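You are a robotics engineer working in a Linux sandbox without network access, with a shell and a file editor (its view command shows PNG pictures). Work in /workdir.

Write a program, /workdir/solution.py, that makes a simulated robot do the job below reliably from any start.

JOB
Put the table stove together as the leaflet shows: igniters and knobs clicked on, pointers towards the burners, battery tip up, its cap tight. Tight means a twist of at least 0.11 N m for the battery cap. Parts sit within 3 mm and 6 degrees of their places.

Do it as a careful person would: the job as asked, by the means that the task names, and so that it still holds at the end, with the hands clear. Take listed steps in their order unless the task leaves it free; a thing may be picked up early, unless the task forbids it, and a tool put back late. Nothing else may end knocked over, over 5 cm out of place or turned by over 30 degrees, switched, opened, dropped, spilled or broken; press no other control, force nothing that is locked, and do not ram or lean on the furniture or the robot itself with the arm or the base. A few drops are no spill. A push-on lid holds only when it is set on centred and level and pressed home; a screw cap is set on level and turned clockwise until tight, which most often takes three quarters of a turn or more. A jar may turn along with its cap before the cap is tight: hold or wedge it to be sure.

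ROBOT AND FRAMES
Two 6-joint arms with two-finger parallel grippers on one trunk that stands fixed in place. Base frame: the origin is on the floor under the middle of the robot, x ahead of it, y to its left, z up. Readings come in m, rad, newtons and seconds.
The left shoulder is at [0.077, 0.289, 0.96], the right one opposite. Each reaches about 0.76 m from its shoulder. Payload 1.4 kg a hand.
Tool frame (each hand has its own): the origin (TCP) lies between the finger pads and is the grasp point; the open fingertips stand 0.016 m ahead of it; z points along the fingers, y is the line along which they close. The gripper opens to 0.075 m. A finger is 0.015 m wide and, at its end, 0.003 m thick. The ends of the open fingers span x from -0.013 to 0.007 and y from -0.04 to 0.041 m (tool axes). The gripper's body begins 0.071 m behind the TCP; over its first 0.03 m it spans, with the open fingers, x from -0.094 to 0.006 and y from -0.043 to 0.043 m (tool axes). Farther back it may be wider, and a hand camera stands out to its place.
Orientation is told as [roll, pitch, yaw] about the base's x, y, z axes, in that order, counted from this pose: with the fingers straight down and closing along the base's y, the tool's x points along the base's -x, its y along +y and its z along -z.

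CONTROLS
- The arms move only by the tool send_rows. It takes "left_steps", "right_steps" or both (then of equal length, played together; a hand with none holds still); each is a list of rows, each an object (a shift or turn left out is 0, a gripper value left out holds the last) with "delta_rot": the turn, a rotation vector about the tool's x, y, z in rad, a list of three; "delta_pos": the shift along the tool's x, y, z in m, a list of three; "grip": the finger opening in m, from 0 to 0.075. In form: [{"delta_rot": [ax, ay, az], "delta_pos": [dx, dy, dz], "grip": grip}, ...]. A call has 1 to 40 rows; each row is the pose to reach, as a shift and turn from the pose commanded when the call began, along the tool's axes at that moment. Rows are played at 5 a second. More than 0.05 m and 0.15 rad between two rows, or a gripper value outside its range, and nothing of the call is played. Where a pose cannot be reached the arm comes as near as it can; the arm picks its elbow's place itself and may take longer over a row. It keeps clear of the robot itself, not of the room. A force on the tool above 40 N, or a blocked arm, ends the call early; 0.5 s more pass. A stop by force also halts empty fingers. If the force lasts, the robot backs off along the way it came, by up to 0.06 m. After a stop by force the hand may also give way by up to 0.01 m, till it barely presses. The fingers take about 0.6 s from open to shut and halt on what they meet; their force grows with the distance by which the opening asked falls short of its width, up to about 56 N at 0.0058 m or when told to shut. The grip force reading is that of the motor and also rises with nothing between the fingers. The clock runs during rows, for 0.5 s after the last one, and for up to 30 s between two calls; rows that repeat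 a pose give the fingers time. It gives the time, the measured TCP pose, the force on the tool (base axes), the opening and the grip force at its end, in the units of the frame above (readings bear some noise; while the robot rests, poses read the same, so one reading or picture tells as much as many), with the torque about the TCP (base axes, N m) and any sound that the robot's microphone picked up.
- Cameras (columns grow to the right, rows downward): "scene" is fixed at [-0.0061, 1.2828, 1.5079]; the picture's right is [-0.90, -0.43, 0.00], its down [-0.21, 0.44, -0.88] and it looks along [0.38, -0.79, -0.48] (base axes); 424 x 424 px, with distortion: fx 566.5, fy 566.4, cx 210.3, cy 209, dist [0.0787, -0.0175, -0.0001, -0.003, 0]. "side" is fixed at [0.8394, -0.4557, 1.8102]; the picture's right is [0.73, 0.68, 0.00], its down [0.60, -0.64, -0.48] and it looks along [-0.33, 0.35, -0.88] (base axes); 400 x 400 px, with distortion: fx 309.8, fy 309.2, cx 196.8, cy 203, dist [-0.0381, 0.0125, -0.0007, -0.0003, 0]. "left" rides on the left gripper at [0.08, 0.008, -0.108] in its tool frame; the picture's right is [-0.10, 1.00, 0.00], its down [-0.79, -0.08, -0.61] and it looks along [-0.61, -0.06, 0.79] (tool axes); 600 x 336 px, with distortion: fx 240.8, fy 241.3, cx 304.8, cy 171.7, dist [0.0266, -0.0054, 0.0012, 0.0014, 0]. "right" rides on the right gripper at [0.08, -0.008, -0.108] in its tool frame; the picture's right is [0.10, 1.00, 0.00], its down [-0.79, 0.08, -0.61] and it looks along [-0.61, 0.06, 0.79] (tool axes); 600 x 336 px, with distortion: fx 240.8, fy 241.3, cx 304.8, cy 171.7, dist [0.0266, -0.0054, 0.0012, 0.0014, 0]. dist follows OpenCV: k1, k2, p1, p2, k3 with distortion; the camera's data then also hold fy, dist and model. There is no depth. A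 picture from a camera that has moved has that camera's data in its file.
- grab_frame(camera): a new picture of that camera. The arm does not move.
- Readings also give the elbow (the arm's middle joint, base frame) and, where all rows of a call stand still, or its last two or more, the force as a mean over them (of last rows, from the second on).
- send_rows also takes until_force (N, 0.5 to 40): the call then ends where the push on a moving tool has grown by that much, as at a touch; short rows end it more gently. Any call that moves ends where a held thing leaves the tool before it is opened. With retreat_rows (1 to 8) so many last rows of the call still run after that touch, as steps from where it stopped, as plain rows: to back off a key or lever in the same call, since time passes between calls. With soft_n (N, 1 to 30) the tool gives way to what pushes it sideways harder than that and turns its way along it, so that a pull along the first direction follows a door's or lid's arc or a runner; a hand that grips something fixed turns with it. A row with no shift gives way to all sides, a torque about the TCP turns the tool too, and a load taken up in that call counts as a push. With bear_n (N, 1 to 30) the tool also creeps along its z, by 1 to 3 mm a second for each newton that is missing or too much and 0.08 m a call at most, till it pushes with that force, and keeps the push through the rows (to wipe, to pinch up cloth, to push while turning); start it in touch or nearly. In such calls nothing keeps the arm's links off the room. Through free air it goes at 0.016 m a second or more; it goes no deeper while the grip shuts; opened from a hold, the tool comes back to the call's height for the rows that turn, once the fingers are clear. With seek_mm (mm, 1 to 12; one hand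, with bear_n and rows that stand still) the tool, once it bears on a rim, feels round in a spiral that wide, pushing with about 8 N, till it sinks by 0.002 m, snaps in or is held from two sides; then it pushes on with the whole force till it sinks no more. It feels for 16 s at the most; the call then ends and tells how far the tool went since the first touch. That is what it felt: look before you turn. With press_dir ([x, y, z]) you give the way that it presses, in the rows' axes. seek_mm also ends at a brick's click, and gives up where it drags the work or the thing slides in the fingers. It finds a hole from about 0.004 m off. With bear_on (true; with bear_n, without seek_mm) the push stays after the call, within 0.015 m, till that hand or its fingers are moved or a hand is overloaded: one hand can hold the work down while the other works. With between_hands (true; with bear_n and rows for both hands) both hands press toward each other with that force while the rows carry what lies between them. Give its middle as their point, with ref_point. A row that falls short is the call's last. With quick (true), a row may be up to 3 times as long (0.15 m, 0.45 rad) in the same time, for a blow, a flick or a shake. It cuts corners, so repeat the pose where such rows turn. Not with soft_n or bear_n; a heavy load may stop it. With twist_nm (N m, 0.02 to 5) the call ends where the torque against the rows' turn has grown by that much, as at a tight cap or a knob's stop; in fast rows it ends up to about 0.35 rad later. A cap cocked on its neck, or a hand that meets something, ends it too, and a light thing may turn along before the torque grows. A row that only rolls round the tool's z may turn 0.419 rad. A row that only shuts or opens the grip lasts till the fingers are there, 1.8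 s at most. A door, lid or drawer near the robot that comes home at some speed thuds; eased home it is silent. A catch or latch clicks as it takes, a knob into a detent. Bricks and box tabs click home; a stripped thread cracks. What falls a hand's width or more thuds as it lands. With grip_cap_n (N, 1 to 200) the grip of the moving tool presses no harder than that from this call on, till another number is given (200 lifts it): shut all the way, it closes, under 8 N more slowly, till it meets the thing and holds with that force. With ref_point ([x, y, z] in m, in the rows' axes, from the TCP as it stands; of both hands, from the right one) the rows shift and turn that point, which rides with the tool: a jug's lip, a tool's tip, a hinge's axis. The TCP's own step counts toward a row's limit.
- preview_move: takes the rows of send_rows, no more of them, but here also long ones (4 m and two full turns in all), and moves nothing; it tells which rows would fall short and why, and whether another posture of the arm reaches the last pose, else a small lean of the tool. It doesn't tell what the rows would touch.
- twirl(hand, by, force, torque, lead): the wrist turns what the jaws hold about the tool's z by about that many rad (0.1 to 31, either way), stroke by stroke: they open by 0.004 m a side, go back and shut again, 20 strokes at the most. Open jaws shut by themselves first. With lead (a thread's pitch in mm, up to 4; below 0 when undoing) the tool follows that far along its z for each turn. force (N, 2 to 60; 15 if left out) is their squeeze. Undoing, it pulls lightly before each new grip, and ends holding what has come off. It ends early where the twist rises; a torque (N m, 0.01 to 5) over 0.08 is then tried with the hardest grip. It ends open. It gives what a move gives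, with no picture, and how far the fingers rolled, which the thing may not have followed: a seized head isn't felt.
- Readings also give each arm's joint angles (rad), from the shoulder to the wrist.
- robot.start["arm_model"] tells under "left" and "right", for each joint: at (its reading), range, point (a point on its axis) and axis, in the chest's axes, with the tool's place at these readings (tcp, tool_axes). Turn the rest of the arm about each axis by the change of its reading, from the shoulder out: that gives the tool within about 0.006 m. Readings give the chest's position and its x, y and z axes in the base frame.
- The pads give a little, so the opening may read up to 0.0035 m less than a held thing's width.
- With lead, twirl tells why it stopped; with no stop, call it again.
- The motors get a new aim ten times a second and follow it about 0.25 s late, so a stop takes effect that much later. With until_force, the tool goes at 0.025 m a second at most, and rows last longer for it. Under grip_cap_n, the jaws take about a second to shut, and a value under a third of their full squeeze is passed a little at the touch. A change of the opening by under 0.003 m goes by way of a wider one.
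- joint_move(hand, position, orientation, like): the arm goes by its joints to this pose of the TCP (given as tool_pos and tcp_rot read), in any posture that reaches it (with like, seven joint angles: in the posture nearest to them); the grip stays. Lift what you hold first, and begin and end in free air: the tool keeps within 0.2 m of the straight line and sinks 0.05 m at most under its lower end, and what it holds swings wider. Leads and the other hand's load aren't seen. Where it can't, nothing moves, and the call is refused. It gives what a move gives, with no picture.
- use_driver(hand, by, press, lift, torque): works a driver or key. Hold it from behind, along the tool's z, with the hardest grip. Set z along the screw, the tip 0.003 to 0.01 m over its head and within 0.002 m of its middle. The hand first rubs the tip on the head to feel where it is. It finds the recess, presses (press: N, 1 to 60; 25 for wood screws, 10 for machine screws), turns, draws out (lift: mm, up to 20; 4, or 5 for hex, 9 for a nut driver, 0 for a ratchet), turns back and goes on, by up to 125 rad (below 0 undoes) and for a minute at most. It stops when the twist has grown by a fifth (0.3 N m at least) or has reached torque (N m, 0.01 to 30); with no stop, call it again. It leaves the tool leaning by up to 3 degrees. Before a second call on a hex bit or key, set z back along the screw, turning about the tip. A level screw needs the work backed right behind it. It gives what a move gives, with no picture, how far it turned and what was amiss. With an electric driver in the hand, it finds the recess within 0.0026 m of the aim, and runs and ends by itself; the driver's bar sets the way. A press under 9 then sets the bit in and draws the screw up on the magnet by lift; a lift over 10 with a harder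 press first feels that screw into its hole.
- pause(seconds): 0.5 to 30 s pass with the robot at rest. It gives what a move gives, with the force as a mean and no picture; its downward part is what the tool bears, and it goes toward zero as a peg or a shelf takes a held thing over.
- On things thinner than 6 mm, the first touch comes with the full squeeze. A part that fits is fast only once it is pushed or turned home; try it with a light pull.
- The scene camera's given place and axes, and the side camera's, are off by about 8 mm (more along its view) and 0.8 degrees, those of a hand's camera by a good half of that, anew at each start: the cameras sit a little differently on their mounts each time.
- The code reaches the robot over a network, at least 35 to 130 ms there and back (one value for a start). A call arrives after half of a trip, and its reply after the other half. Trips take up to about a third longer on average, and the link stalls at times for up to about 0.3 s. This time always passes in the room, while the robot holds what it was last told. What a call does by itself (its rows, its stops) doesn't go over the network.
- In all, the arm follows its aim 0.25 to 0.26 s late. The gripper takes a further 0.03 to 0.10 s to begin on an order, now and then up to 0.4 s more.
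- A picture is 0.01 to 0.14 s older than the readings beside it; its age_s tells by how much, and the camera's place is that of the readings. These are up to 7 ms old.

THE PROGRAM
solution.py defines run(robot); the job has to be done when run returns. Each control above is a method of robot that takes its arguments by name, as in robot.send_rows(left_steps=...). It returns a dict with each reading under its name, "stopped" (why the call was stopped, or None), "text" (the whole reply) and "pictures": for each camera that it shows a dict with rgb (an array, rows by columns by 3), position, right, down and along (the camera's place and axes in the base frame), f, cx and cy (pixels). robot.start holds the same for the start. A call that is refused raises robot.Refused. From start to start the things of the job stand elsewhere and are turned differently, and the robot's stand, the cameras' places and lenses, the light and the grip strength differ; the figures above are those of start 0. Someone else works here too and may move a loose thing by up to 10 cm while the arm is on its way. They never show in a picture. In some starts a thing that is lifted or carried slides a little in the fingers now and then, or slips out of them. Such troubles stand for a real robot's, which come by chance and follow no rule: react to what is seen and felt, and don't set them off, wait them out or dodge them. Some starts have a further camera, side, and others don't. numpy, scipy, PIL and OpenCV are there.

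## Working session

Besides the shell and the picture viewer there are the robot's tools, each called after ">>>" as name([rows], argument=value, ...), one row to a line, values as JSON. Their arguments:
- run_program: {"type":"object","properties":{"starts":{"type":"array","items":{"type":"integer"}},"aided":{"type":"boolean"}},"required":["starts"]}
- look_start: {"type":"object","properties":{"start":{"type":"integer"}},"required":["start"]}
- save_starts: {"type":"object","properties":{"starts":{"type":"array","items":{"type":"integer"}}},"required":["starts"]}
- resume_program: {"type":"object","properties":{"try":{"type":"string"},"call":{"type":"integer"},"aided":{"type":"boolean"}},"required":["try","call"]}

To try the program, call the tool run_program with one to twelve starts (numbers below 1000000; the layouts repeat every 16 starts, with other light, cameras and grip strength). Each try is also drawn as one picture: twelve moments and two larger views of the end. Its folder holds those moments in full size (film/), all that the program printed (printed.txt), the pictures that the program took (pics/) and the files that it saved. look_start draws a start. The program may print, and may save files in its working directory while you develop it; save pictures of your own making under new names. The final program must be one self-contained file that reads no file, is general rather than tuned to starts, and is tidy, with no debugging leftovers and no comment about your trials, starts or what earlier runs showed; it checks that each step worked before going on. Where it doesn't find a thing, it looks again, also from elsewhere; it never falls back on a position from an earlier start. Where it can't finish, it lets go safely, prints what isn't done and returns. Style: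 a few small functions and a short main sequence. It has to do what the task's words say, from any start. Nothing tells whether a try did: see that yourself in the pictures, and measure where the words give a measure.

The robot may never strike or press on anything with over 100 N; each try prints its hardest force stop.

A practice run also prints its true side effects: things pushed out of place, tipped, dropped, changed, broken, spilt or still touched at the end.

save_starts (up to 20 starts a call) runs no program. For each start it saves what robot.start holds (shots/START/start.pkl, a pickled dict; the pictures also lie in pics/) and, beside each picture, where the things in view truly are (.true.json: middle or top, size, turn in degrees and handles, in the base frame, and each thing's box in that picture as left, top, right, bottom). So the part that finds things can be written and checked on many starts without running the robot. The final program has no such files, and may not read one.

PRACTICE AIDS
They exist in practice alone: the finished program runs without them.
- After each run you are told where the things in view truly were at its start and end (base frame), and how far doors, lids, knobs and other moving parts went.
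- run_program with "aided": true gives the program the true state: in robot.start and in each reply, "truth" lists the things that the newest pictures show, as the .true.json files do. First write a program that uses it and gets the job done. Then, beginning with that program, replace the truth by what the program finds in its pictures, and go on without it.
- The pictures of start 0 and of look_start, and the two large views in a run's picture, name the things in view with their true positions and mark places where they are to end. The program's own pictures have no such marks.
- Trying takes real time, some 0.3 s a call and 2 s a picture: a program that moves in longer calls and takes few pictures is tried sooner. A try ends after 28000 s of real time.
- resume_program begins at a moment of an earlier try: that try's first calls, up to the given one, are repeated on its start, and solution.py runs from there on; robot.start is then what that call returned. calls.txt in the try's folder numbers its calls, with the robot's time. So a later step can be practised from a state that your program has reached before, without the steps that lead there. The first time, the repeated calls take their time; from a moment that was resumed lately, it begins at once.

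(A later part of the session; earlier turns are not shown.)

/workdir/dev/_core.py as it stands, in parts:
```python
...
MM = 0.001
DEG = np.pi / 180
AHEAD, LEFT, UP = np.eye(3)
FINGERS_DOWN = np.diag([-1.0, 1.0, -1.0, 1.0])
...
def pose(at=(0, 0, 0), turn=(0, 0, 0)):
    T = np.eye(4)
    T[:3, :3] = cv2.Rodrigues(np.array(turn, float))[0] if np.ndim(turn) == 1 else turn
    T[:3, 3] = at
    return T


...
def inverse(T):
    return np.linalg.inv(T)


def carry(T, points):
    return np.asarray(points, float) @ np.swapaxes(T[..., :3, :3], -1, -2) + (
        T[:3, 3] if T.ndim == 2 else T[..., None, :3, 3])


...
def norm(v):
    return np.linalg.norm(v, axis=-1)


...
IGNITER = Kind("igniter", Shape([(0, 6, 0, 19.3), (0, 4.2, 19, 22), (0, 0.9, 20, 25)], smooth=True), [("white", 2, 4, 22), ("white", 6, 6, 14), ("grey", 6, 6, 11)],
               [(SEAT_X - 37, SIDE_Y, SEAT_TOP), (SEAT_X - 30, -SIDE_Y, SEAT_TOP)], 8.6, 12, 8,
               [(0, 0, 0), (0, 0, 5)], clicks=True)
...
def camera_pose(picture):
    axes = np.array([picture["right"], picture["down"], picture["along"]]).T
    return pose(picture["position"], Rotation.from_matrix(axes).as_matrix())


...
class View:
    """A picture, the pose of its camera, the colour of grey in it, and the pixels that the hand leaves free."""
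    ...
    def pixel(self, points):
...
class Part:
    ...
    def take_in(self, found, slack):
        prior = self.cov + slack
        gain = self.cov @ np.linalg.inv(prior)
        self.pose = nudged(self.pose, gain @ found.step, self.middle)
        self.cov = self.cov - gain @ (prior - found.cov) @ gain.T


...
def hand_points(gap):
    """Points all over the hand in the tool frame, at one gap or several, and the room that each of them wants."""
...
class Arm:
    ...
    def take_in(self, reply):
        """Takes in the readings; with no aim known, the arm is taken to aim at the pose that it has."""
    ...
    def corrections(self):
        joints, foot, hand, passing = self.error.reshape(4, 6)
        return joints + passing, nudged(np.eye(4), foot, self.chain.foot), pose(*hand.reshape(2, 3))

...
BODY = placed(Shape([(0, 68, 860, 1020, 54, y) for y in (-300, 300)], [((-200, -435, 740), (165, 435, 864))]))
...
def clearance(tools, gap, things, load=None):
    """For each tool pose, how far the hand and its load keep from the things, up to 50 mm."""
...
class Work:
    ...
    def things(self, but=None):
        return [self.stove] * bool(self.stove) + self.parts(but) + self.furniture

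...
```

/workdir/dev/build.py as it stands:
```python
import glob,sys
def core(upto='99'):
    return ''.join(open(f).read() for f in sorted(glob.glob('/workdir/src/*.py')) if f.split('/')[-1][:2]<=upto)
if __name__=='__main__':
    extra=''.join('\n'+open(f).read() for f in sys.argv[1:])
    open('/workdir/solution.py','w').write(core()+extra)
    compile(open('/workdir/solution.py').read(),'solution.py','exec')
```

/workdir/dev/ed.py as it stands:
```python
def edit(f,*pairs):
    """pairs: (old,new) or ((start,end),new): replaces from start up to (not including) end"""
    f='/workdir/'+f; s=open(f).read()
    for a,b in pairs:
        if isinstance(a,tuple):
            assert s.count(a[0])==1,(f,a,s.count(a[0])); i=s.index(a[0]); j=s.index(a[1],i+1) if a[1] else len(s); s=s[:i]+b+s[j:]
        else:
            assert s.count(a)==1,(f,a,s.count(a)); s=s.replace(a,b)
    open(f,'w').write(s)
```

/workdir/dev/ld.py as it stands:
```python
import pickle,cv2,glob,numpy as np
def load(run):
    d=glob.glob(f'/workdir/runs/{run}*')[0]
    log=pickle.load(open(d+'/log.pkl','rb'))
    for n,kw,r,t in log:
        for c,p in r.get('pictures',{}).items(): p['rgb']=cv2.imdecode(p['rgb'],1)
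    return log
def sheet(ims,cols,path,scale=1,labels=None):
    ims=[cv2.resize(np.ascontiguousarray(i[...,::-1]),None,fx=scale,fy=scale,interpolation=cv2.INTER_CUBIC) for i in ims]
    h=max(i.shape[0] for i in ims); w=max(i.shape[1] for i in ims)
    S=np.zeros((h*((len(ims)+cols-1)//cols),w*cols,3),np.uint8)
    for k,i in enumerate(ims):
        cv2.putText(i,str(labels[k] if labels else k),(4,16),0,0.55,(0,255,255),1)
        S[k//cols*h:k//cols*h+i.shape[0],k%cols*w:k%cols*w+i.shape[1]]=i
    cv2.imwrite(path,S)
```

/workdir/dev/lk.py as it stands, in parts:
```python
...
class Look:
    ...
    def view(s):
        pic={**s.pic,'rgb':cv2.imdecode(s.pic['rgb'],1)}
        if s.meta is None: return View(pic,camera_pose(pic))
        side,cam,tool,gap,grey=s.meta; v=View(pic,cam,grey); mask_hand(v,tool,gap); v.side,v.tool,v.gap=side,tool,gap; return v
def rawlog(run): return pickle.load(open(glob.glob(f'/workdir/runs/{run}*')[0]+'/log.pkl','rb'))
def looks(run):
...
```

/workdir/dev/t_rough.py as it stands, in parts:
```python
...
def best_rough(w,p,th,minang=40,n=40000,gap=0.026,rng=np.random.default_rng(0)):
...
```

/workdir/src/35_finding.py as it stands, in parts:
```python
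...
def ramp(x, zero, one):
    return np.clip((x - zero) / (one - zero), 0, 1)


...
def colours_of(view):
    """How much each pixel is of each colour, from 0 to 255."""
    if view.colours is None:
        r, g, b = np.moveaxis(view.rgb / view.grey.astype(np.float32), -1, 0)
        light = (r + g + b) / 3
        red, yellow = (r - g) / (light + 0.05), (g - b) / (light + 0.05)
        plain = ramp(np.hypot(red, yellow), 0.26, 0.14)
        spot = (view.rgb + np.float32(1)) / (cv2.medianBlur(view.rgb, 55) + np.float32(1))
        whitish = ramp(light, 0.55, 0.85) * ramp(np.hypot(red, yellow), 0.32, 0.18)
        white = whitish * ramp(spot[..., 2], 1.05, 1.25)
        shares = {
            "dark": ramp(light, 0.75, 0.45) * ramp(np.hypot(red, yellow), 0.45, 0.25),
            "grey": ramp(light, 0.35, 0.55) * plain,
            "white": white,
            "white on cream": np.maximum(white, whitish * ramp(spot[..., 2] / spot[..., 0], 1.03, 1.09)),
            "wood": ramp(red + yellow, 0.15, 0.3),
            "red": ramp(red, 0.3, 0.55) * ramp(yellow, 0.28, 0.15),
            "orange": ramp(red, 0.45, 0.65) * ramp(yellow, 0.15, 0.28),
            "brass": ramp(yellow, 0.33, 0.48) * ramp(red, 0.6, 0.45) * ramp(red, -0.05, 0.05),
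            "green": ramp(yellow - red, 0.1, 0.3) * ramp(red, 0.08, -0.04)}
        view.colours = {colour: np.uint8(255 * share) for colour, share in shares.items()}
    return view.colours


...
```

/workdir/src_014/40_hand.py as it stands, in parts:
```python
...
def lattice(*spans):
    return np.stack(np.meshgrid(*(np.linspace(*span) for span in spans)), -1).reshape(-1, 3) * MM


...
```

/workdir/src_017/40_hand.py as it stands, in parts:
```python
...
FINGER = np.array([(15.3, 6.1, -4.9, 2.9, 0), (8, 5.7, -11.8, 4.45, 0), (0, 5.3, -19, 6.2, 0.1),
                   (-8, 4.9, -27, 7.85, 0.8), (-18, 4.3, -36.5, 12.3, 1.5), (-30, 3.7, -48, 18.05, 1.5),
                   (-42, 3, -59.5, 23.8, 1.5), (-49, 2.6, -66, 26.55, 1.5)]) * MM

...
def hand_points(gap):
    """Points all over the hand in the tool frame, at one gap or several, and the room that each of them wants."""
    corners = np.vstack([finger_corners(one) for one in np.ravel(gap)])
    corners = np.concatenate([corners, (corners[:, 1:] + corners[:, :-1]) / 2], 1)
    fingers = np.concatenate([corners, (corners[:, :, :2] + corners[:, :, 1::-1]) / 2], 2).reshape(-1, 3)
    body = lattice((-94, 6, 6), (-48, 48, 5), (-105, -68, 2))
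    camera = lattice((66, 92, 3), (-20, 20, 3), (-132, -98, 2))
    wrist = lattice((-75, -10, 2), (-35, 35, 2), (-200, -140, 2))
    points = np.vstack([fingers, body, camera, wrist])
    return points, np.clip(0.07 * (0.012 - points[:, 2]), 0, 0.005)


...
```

View /workdir/v/a.png

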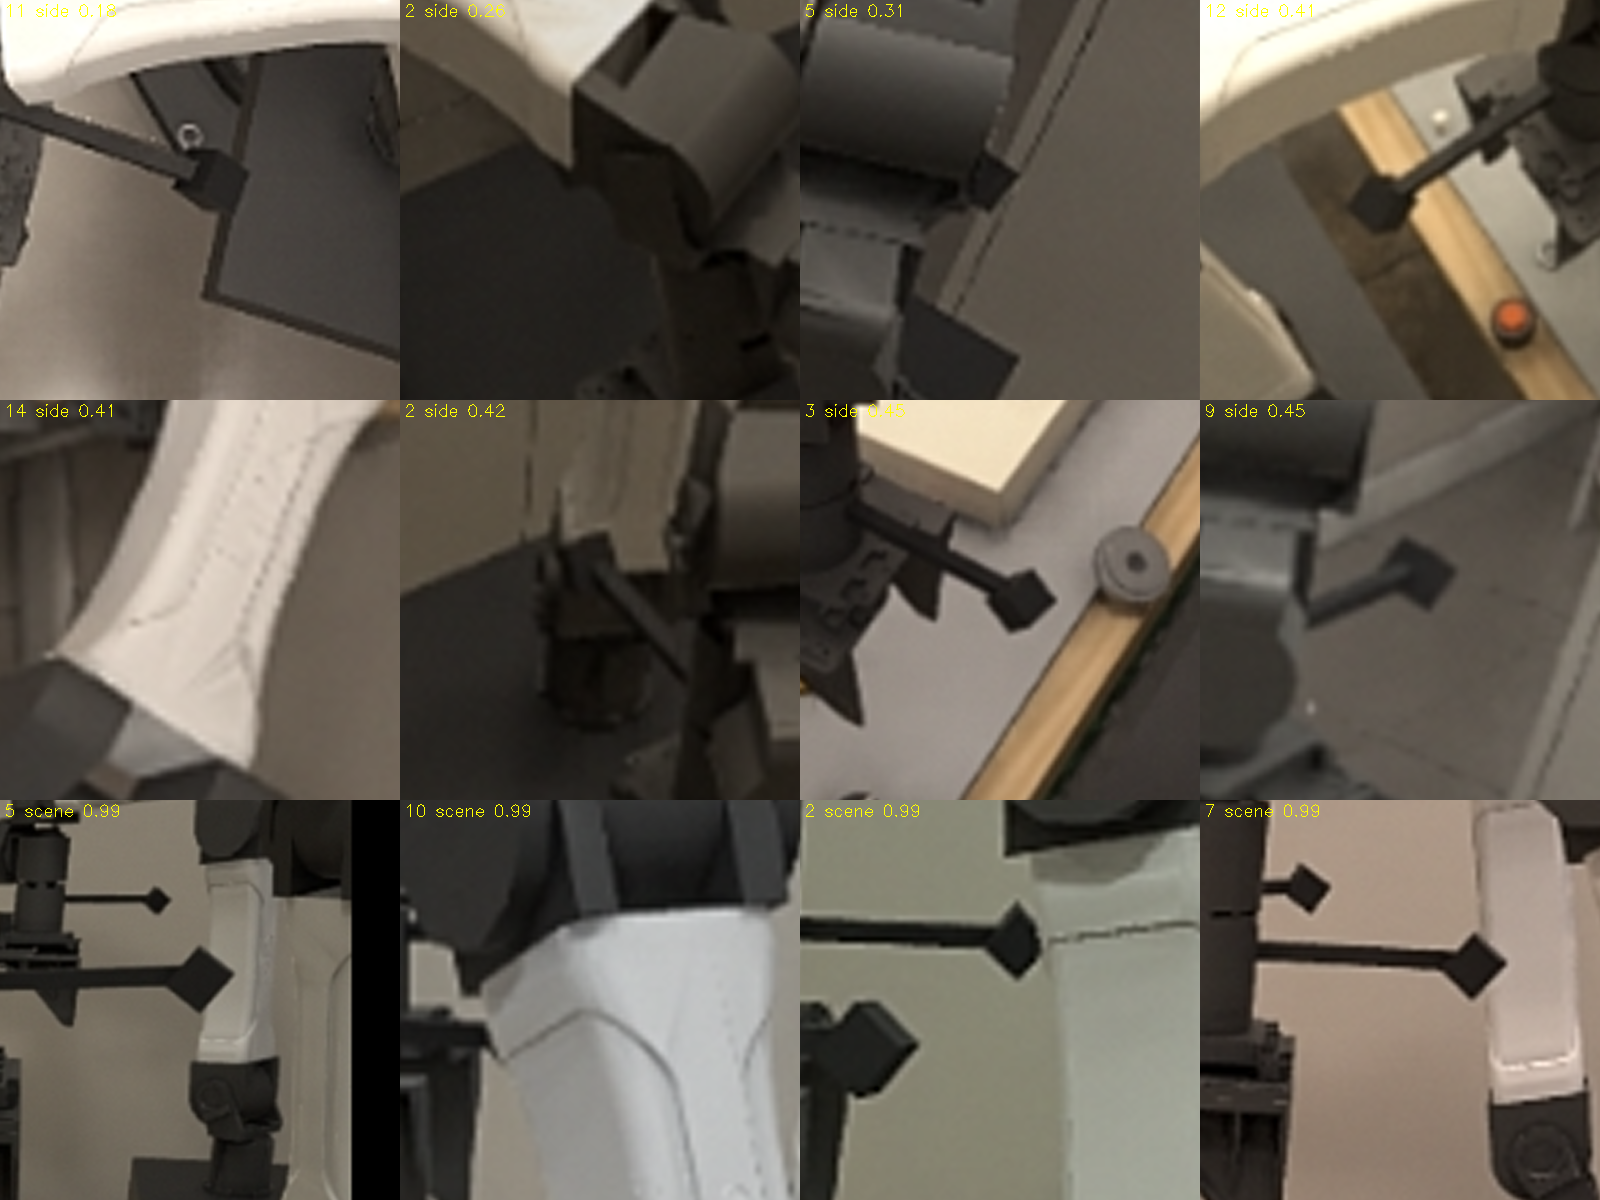

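```bash
cd /workdir/dev; cat > t_l10.py <<'E'
from t_rough import *
import _core
g=dict(globals()); exec(open('/workdir/dev/run_dev.py').read(),g)
s=pickle.load(open('/workdir/runs/019_start1082/cp04.pkl','rb')); w=g['restore'](None,s)
p=[p for p in w.loose if p.kind is IGNITER][0]; print(p.middle,p.pose[:3,2]); a=w.arms[0]
for a in w.arms: print(a.error.reshape(4,6)*1e3)
a=w.arms[0]
from lk import rawlog
k=0
for n,kw,r,t in rawlog('019_start1082')[1:]:
    if n=='note': continue
    k+=1
    if 193<=k<=200 or 206<=k<=212:
        if n=='grab_frame': continue
        a.aim=None; a.take_in(r); T=a.tool; R=a.reading; j,foot,wr=a.corrections(); true=inverse(foot)@T
        print(k,n,(T[:3,3]*1e3).round(),'pitch %.0f'%(np.arcsin(T[0,2])/DEG),'F',np.round(r['left_ft_force']),'stove %.1f'%(1e3*clearance(T[None],a.gap,[w.stove])[0]),'table %.1f'%(1e3*clearance(T[None],a.gap,w.furniture)[0]),'body read %.1f true %.1f'%tuple(1e3*clearance(np.array([R,true]),a.gap,[BODY])),(r['stopped'] or '')[:50], [str(v)[:60] for kk,v in r.items() if 'reach' in kk])
best_rough(w,p,w.things(p))
E
python t_l10.py
```

```text
[0.2  0.05 0.75] [-1.   -0.06  0.05]
[[ 50.5  -14.78   7.67  -7.79 -23.68 -63.6 ]
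 [-21.38 -26.35  -0.53   9.04  -6.95 121.16]
 [  0.13   0.42  -0.96   1.28  -6.52   2.64]
 [ -0.     0.     0.     0.     0.     0.  ]]
[[-53.68   1.89  16.02  42.41 -21.33  57.51]
 [ 32.54 -28.19  -0.53   4.73 -18.94 111.36]
 [  0.64   0.37  -0.67  -2.87 -11.3    2.88]
 [  0.05   0.07  -0.14  -0.32  -1.51   2.48]]
193 send_rows [205.  55. 783.] pitch -12 F [ 1. -1.  3.] stove 21.4 table 18.9 body read 35.2 true 21.7  []
195 send_rows [206.  52. 775.] pitch -12 F [-1.  2. 15.] stove 17.4 table 12.4 body read 29.0 true 23.2  []
196 send_rows [205.  52. 775.] pitch -13 F [-2.  4. 21.] stove 17.6 table 12.6 body read 29.1 true 22.5  []
197 send_rows [205.  51. 774.] pitch -12 F [-3.  5. 27.] stove 18.4 table 12.5 body read 28.4 true 21.7  []
198 send_rows [205.  52. 774.] pitch -12 F [-6.  8. 28.] stove 17.8 table 12.1 body read 27.6 true 21.6  ["row 5 (row 5: the arm would meet the robot's body; short by "]
199 joint_move [205.  52. 776.] pitch -12 F [1. 1. 3.] stove 18.7 table 14.0 body read 30.1 true 22.0  []
200 send_rows [222.  87. 870.] pitch -8 F [0. 0. 2.] stove 50.0 table 50.0 body read 25.4 true 17.8  []
207 send_rows [206.  51. 777.] pitch -13 F [-3.  2. 14.] stove 17.6 table 13.7 body read 30.9 true 22.5  []
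208 send_rows [206.  51. 776.] pitch -13 F [-5.  4. 21.] stove 17.5 table 13.7 body read 30.9 true 22.2  []
209 send_rows [206.  51. 776.] pitch -13 F [-6.  5. 28.] stove 17.2 table 13.1 body read 30.3 true 22.2  []
210 send_rows [205.  50. 776.] pitch -13 F [-8.  9. 27.] stove 18.0 table 13.5 body read 30.3 true 21.6  ["row 1 (row 1: the arm would meet the robot's body; short by "]
211 joint_move [204.  50. 779.] pitch -14 F [0. 2. 4.] stove 19.2 table 16.3 body read 33.4 true 20.7  []
212 send_rows [353. 127. 819.] pitch -1 F [-0. -0.  2.] stove 44.5 table 50.0 body read 50.0 true 50.0  []
   left 5.8 lean 8 ytilt 0 ang 77 q [0.88 0.59 2.07 0.62 1.49 0.71] table 5.8 mat 6.4 stove 13.2 body 8.9
   right 5.7 lean 11 ytilt 0 ang 78 q [1.06 0.83 1.62 0.71 1.39 1.2 ] table 5.7 mat 5.8 stove 9.2 body 8.9
```

```bash
cd /workdir/dev; cat > t_l10b.py <<'E'
from lk import *
k=0
for n,kw,r,t in rawlog('019_start1082')[1:]:
    if n=='note': continue
    k+=1
    if 193<=k<=199 or 207<=k<=211: print(k,np.round(r['left_ft_force']),r['left_moment'],np.round(r['left_tool_pos'],3),np.round(r['left_tcp_rot'],2),r['left_joint angles'],np.round(r['left_elbow'],2), np.round(r['right_tool_pos'],2))
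L=looks('019_start1082'); ims=[cv2.resize(L[k].view.rgb[::-1,::-1],None,fx=1.4,fy=1.4) for k in (194,206,711,713)]; sheet(ims,2,'/workdir/v/a.png',1)
E
python t_l10b.py
```

```text
193 [ 1. -1.  3.] [0.13, 0.01, 0.04] [0.21 0.07 0.78] [0.04 0.22 0.07] [0.789, 0.553, 0.0, 2.033, 0.726, 1.435, 0.845] [0.17 0.19 1.18] [ 0.24 -0.47  1.01]Traceback (most recent call last):
  File "/workdir/dev/t_l10b.py", line 6, in <module>
    if 193<=k<=199 or 207<=k<=211: print(k,np.round(r['left_ft_force']),r['left_moment'],np.round(r['left_tool_pos'],3),np.round(r['left_tcp_rot'],2),r['left_joint angles'],np.round(r['left_elbow'],2), np.round(r['right_tool_pos'],2))
                                                    ~^^^^^^^^^^^^^^^^^
KeyError: 'left_ft_force'
```

View /workdir/v/a.png

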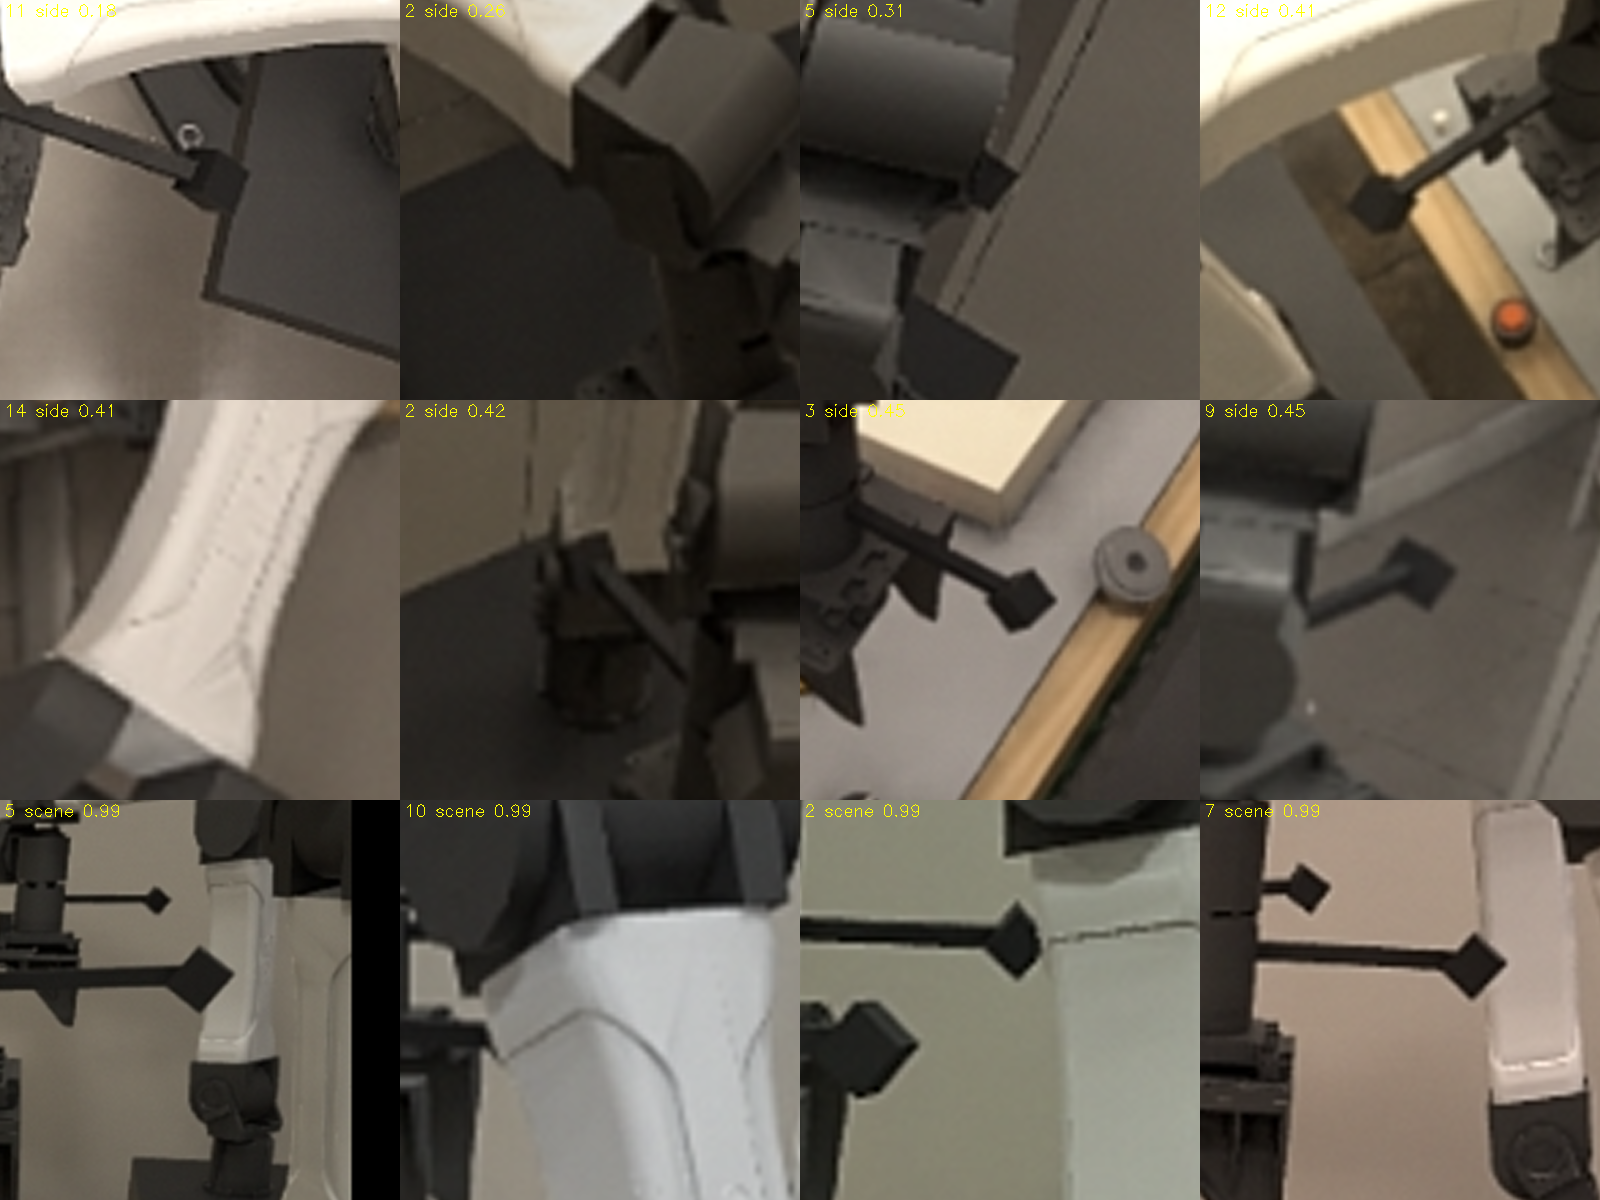

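```bash
cd /workdir/dev; sed -i "s/if 193<=k<=199 or 207<=k<=211:/if n!='grab_frame' and (193<=k<=199 or 207<=k<=211):/" t_l10b.py; python t_l10b.py
```

```text
193 [ 1. -1.  3.] [0.13, 0.01, 0.04] [0.21 0.07 0.78] [0.04 0.22 0.07] [0.789, 0.553, 0.0, 2.033, 0.726, 1.435, 0.845] [0.17 0.19 1.18] [ 0.24 -0.47  1.01]
195 [-1.  2. 15.] [-0.4, -1.31, 0.35] [0.21 0.07 0.78] [0.03 0.22 0.08] [0.789, 0.578, 0.0, 2.032, 0.696, 1.424, 0.852] [0.17 0.18 1.18] [ 0.24 -0.47  1.01]
196 [-2.  4. 21.] [-0.71, -2.14, 0.52] [0.21 0.07 0.77] [0.02 0.22 0.08] [0.789, 0.579, 0.0, 2.032, 0.695, 1.419, 0.848] [0.17 0.18 1.18] [ 0.24 -0.47  1.01]
197 [-3.  5. 27.] [-1.02, -2.7, 0.65] [0.21 0.07 0.77] [0.03 0.22 0.07] [0.792, 0.581, 0.0, 2.032, 0.693, 1.421, 0.85] [0.17 0.18 1.18] [ 0.24 -0.47  1.01]
198 [-6.  8. 28.] [-1.16, -2.81, 0.72] [0.21 0.07 0.77] [0.04 0.22 0.08] [0.798, 0.585, 0.0, 2.026, 0.702, 1.431, 0.857] [0.17 0.18 1.18] [ 0.24 -0.47  1.01]
199 [1. 1. 3.] [-0.37, -0.56, 0.22] [0.21 0.07 0.78] [0.04 0.22 0.08] [0.796, 0.578, 0.0, 2.025, 0.71, 1.431, 0.857] [0.17 0.18 1.18] [ 0.24 -0.47  1.01]
207 [-3.  2. 14.] [-0.49, -1.32, 0.35] [0.21 0.06 0.78] [0.04 0.23 0.07] [0.792, 0.59, 0.0, 2.009, 0.723, 1.421, 0.843] [0.18 0.18 1.18] [ 0.24 -0.47  1.01]
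208 [-5.  4. 21.] [-0.86, -2.22, 0.49] [0.21 0.06 0.78] [0.04 0.23 0.07] [0.792, 0.593, 0.0, 2.005, 0.726, 1.421, 0.843] [0.18 0.18 1.18] [ 0.24 -0.47  1.01]
209 [-6.  5. 28.] [-1.01, -3.11, 0.65] [0.21 0.06 0.78] [0.04 0.23 0.07] [0.792, 0.595, 0.0, 2.005, 0.723, 1.419, 0.841] [0.18 0.18 1.18] [ 0.24 -0.47  1.01]
210 [-8.  9. 27.] [-1.37, -2.99, 0.53] [0.21 0.06 0.78] [0.04 0.23 0.06] [0.798, 0.595, 0.0, 2.004, 0.726, 1.424, 0.845] [0.18 0.18 1.18] [ 0.24 -0.47  1.01]
211 [0. 2. 4.] [-0.39, -0.67, 0.2] [0.21 0.06 0.78] [0.04 0.24 0.07] [0.796, 0.592, 0.0, 2.0, 0.742, 1.421, 0.843] [0.18 0.18 1.18] [ 0.24 -0.47  1.01]
```

```bash
cd /workdir; cat > dev/t_cam2.py <<'E'
from dv import *
ims=[]
for L in range(16):
    s=pickle.load(open(f'/workdir/shots/{L}/start.pkl','rb'))
    p=s['pictures']['scene']; v=View(p,camera_pose(p))
    for side in ('left',):
        T=pose(s[side+'_tool_pos'],Rotation.from_euler('xyz',s[side+'_tcp_rot']).as_matrix())@FINGERS_DOWN
        at=carry(T,[0,0,-.06]); u=v.pixel(at); d=norm(at-v.eye); k=800/(0.25*p['f']/d)
        if 60<u[0]<364 and 60<u[1]<364:
            im=cv2.warpAffine(np.uint8(255*(p['rgb']/255)**0.6),np.array([[k,0,400-k*u[0]],[0,k,400-k*u[1]]]),(800,800),flags=cv2.INTER_CUBIC)
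            for w in (v.pixel(carry(T,hand_points(.075)[0]))-u)*k+400: cv2.circle(im,tuple(np.round(w).astype(int)),2,(255,0,255),-1)
            ims.append((d,im,L,carry(inverse(T),v.eye)))
ims.sort(key=lambda e:e[0]); I=ims[:4]; print([(e[2],e[3]) for e in I])
sheet([e[1] for e in I],2,'/workdir/v/a.png',1,[str(e[2]) for e in I])
E
python dev/t_cam2.py
```

```text
[(5, array([ 0.02,  0.62, -0.18])), (6, array([ 0.1 ,  0.63, -0.19])), (12, array([-0.46,  0.45, -0.13])), (3, array([-0.39,  0.51, -0.38]))]
```

View /workdir/v/a.png

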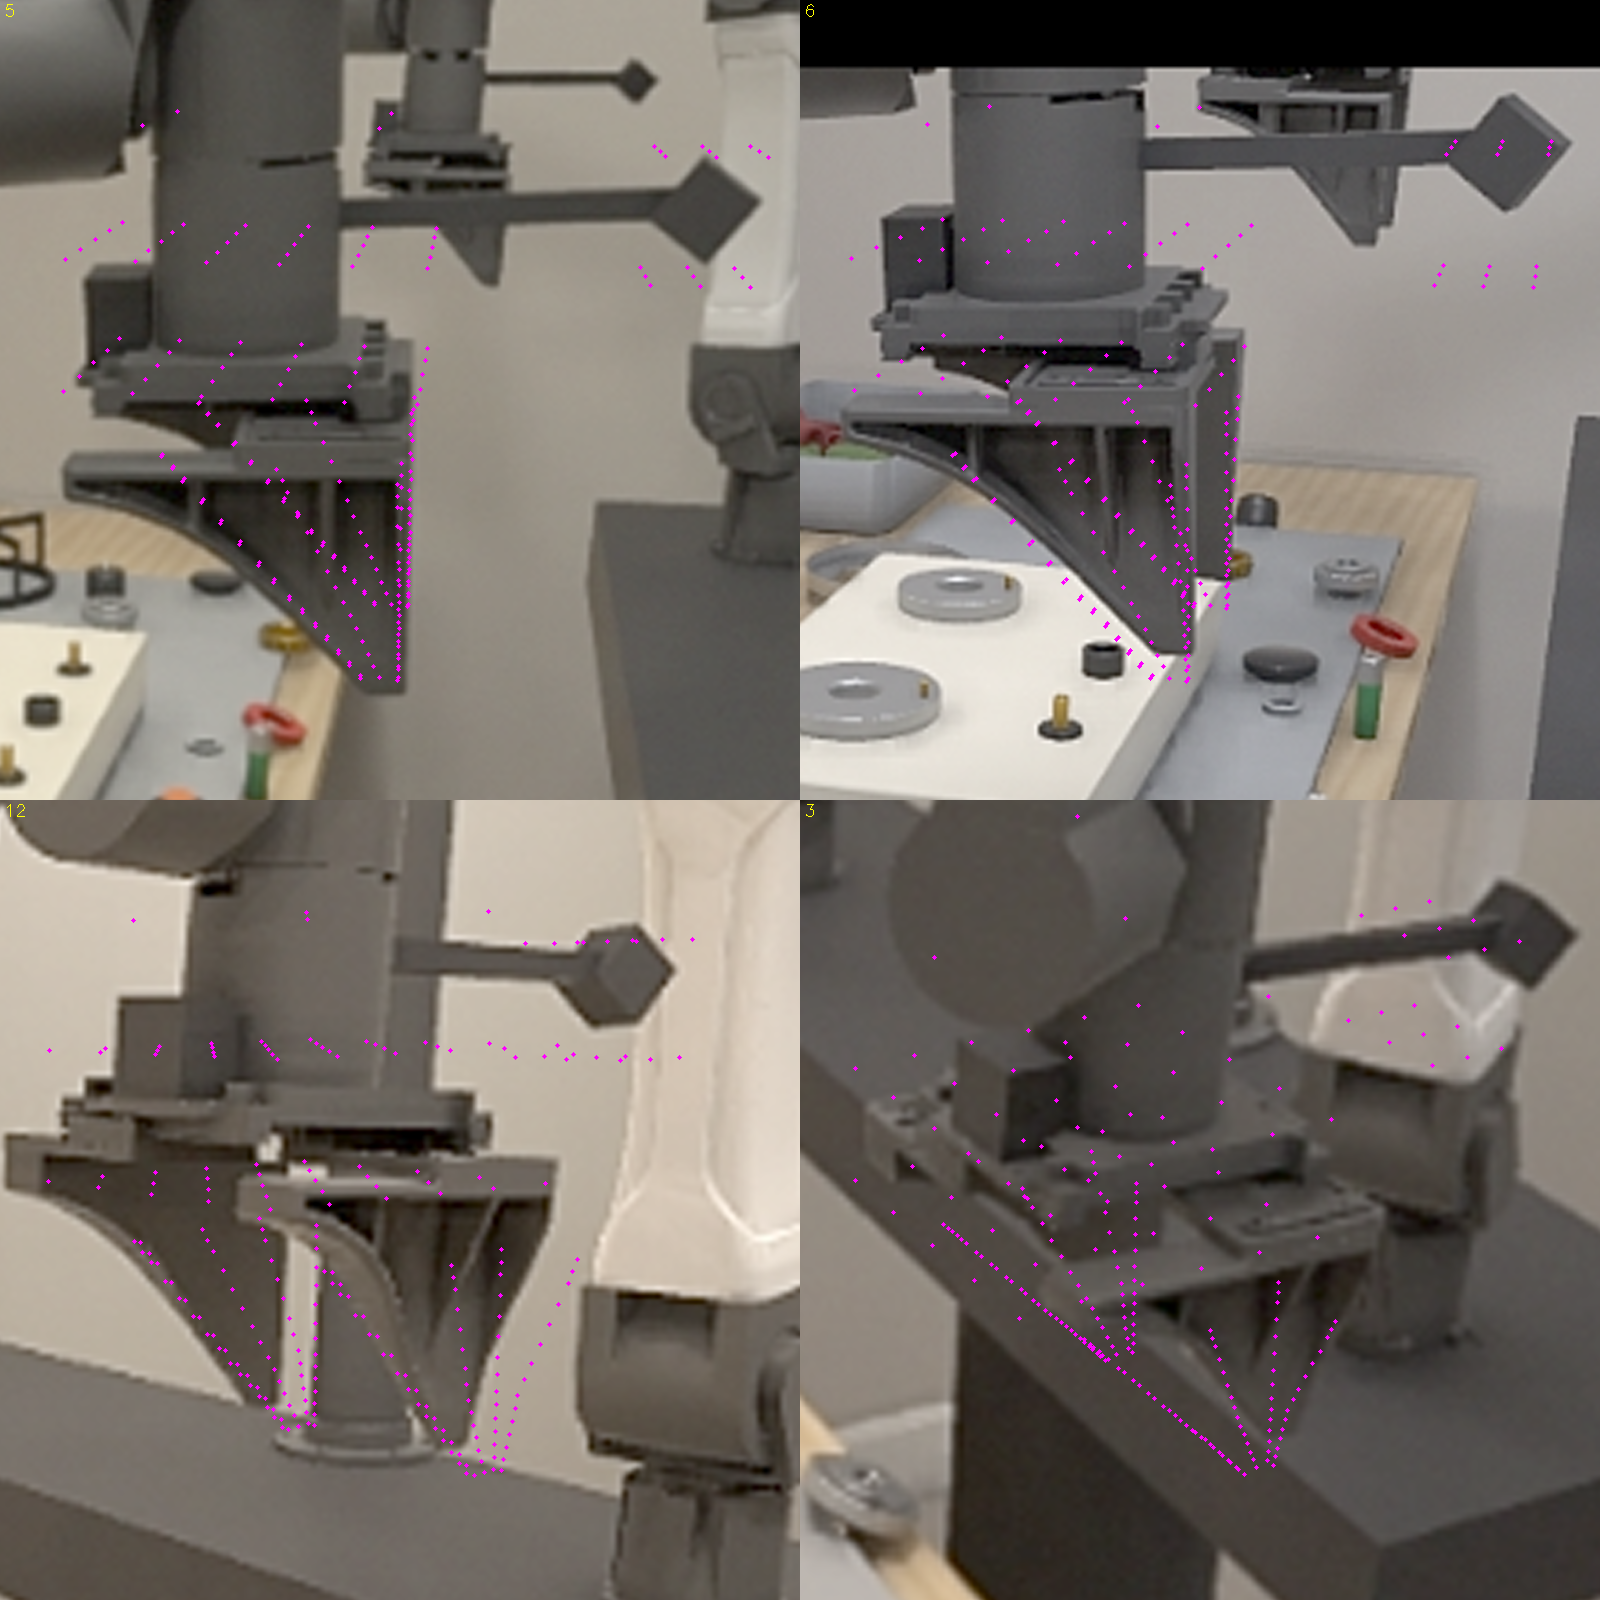

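```bash
cd /workdir; cp -r src src_019; python - <<'E'
import sys; sys.path.insert(0,'/workdir/dev')
from ed import edit
edit('src/40_hand.py',('''(-30, 3.7, -48, 18.05, 1.5),
                   (-42, 3, -59.5, 23.8, 1.5), (-49, 2.6, -66, 26.55, 1.5)]) * MM''','''(-30, 3.7, -55, 18.05, 1.5),
                   (-38, 3.2, -75, 21.9, 1.5), (-43, 2.9, -95, 24.2, 1.5), (-49, 2.6, -95, 26.55, 1.5)]) * MM'''),
('''    body = lattice((-94, 6, 6), (-48, 48, 5), (-105, -68, 2))
    camera = lattice((66, 92, 3), (-20, 20, 3), (-132, -98, 2))
''','''    body = lattice((-94, 6, 6), (-45, 45, 5), (-105, -70, 2))
    cube = carry(pose([0.083, 0, -0.112], LEFT * -0.66), lattice((-12, 12, 2), (-19, 19, 4), (-12, 12, 2)))
    camera = np.vstack([cube, lattice((15, 55, 3), (0, 0, 1), (-106, -106, 1))])
'''))
edit('src/35_finding.py',('ramp(yellow - red, 0.1, 0.3) * ramp(red, 0.08, -0.04)','ramp(yellow - red, 0.1, 0.3) * ramp(red, -0.08, -0.25)'))
E
python dev/t_cam2.py >/dev/null; cd dev; python - <<'E'
from lk import *
print((hand_points(.03)[0][-27:-8]*1e3).round()[[0,1,2,3]], len(hand_points(.03)[0]))
L=looks('019_start1076')
for k in (595,598,604,664,666,669):
    v=L[k].view; c=colours_of(v)['green']; print(k,(c>128).sum())
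L=looks('019_start1082'); v=L[558].view; print((colours_of(v)['green']>128).sum())
im=[]
for k in (194,568): 
    v=L[k].view; a=v.rgb.copy(); a[v.free==0]=a[v.free==0]//2+[60,0,0]; im.append(cv2.resize(a[::-1,::-1],None,fx=1.4,fy=1.4))
sheet(im,2,'/workdir/v/b.png',1)
E
```

```text
[[  81.  -19. -129.]
 [  66.  -19. -110.]
 [ 100.  -19. -114.]
 [  85.  -19.  -95.]] 291
595 1377
598 1558
604 1031
664 0
666 1
669 0
733
```

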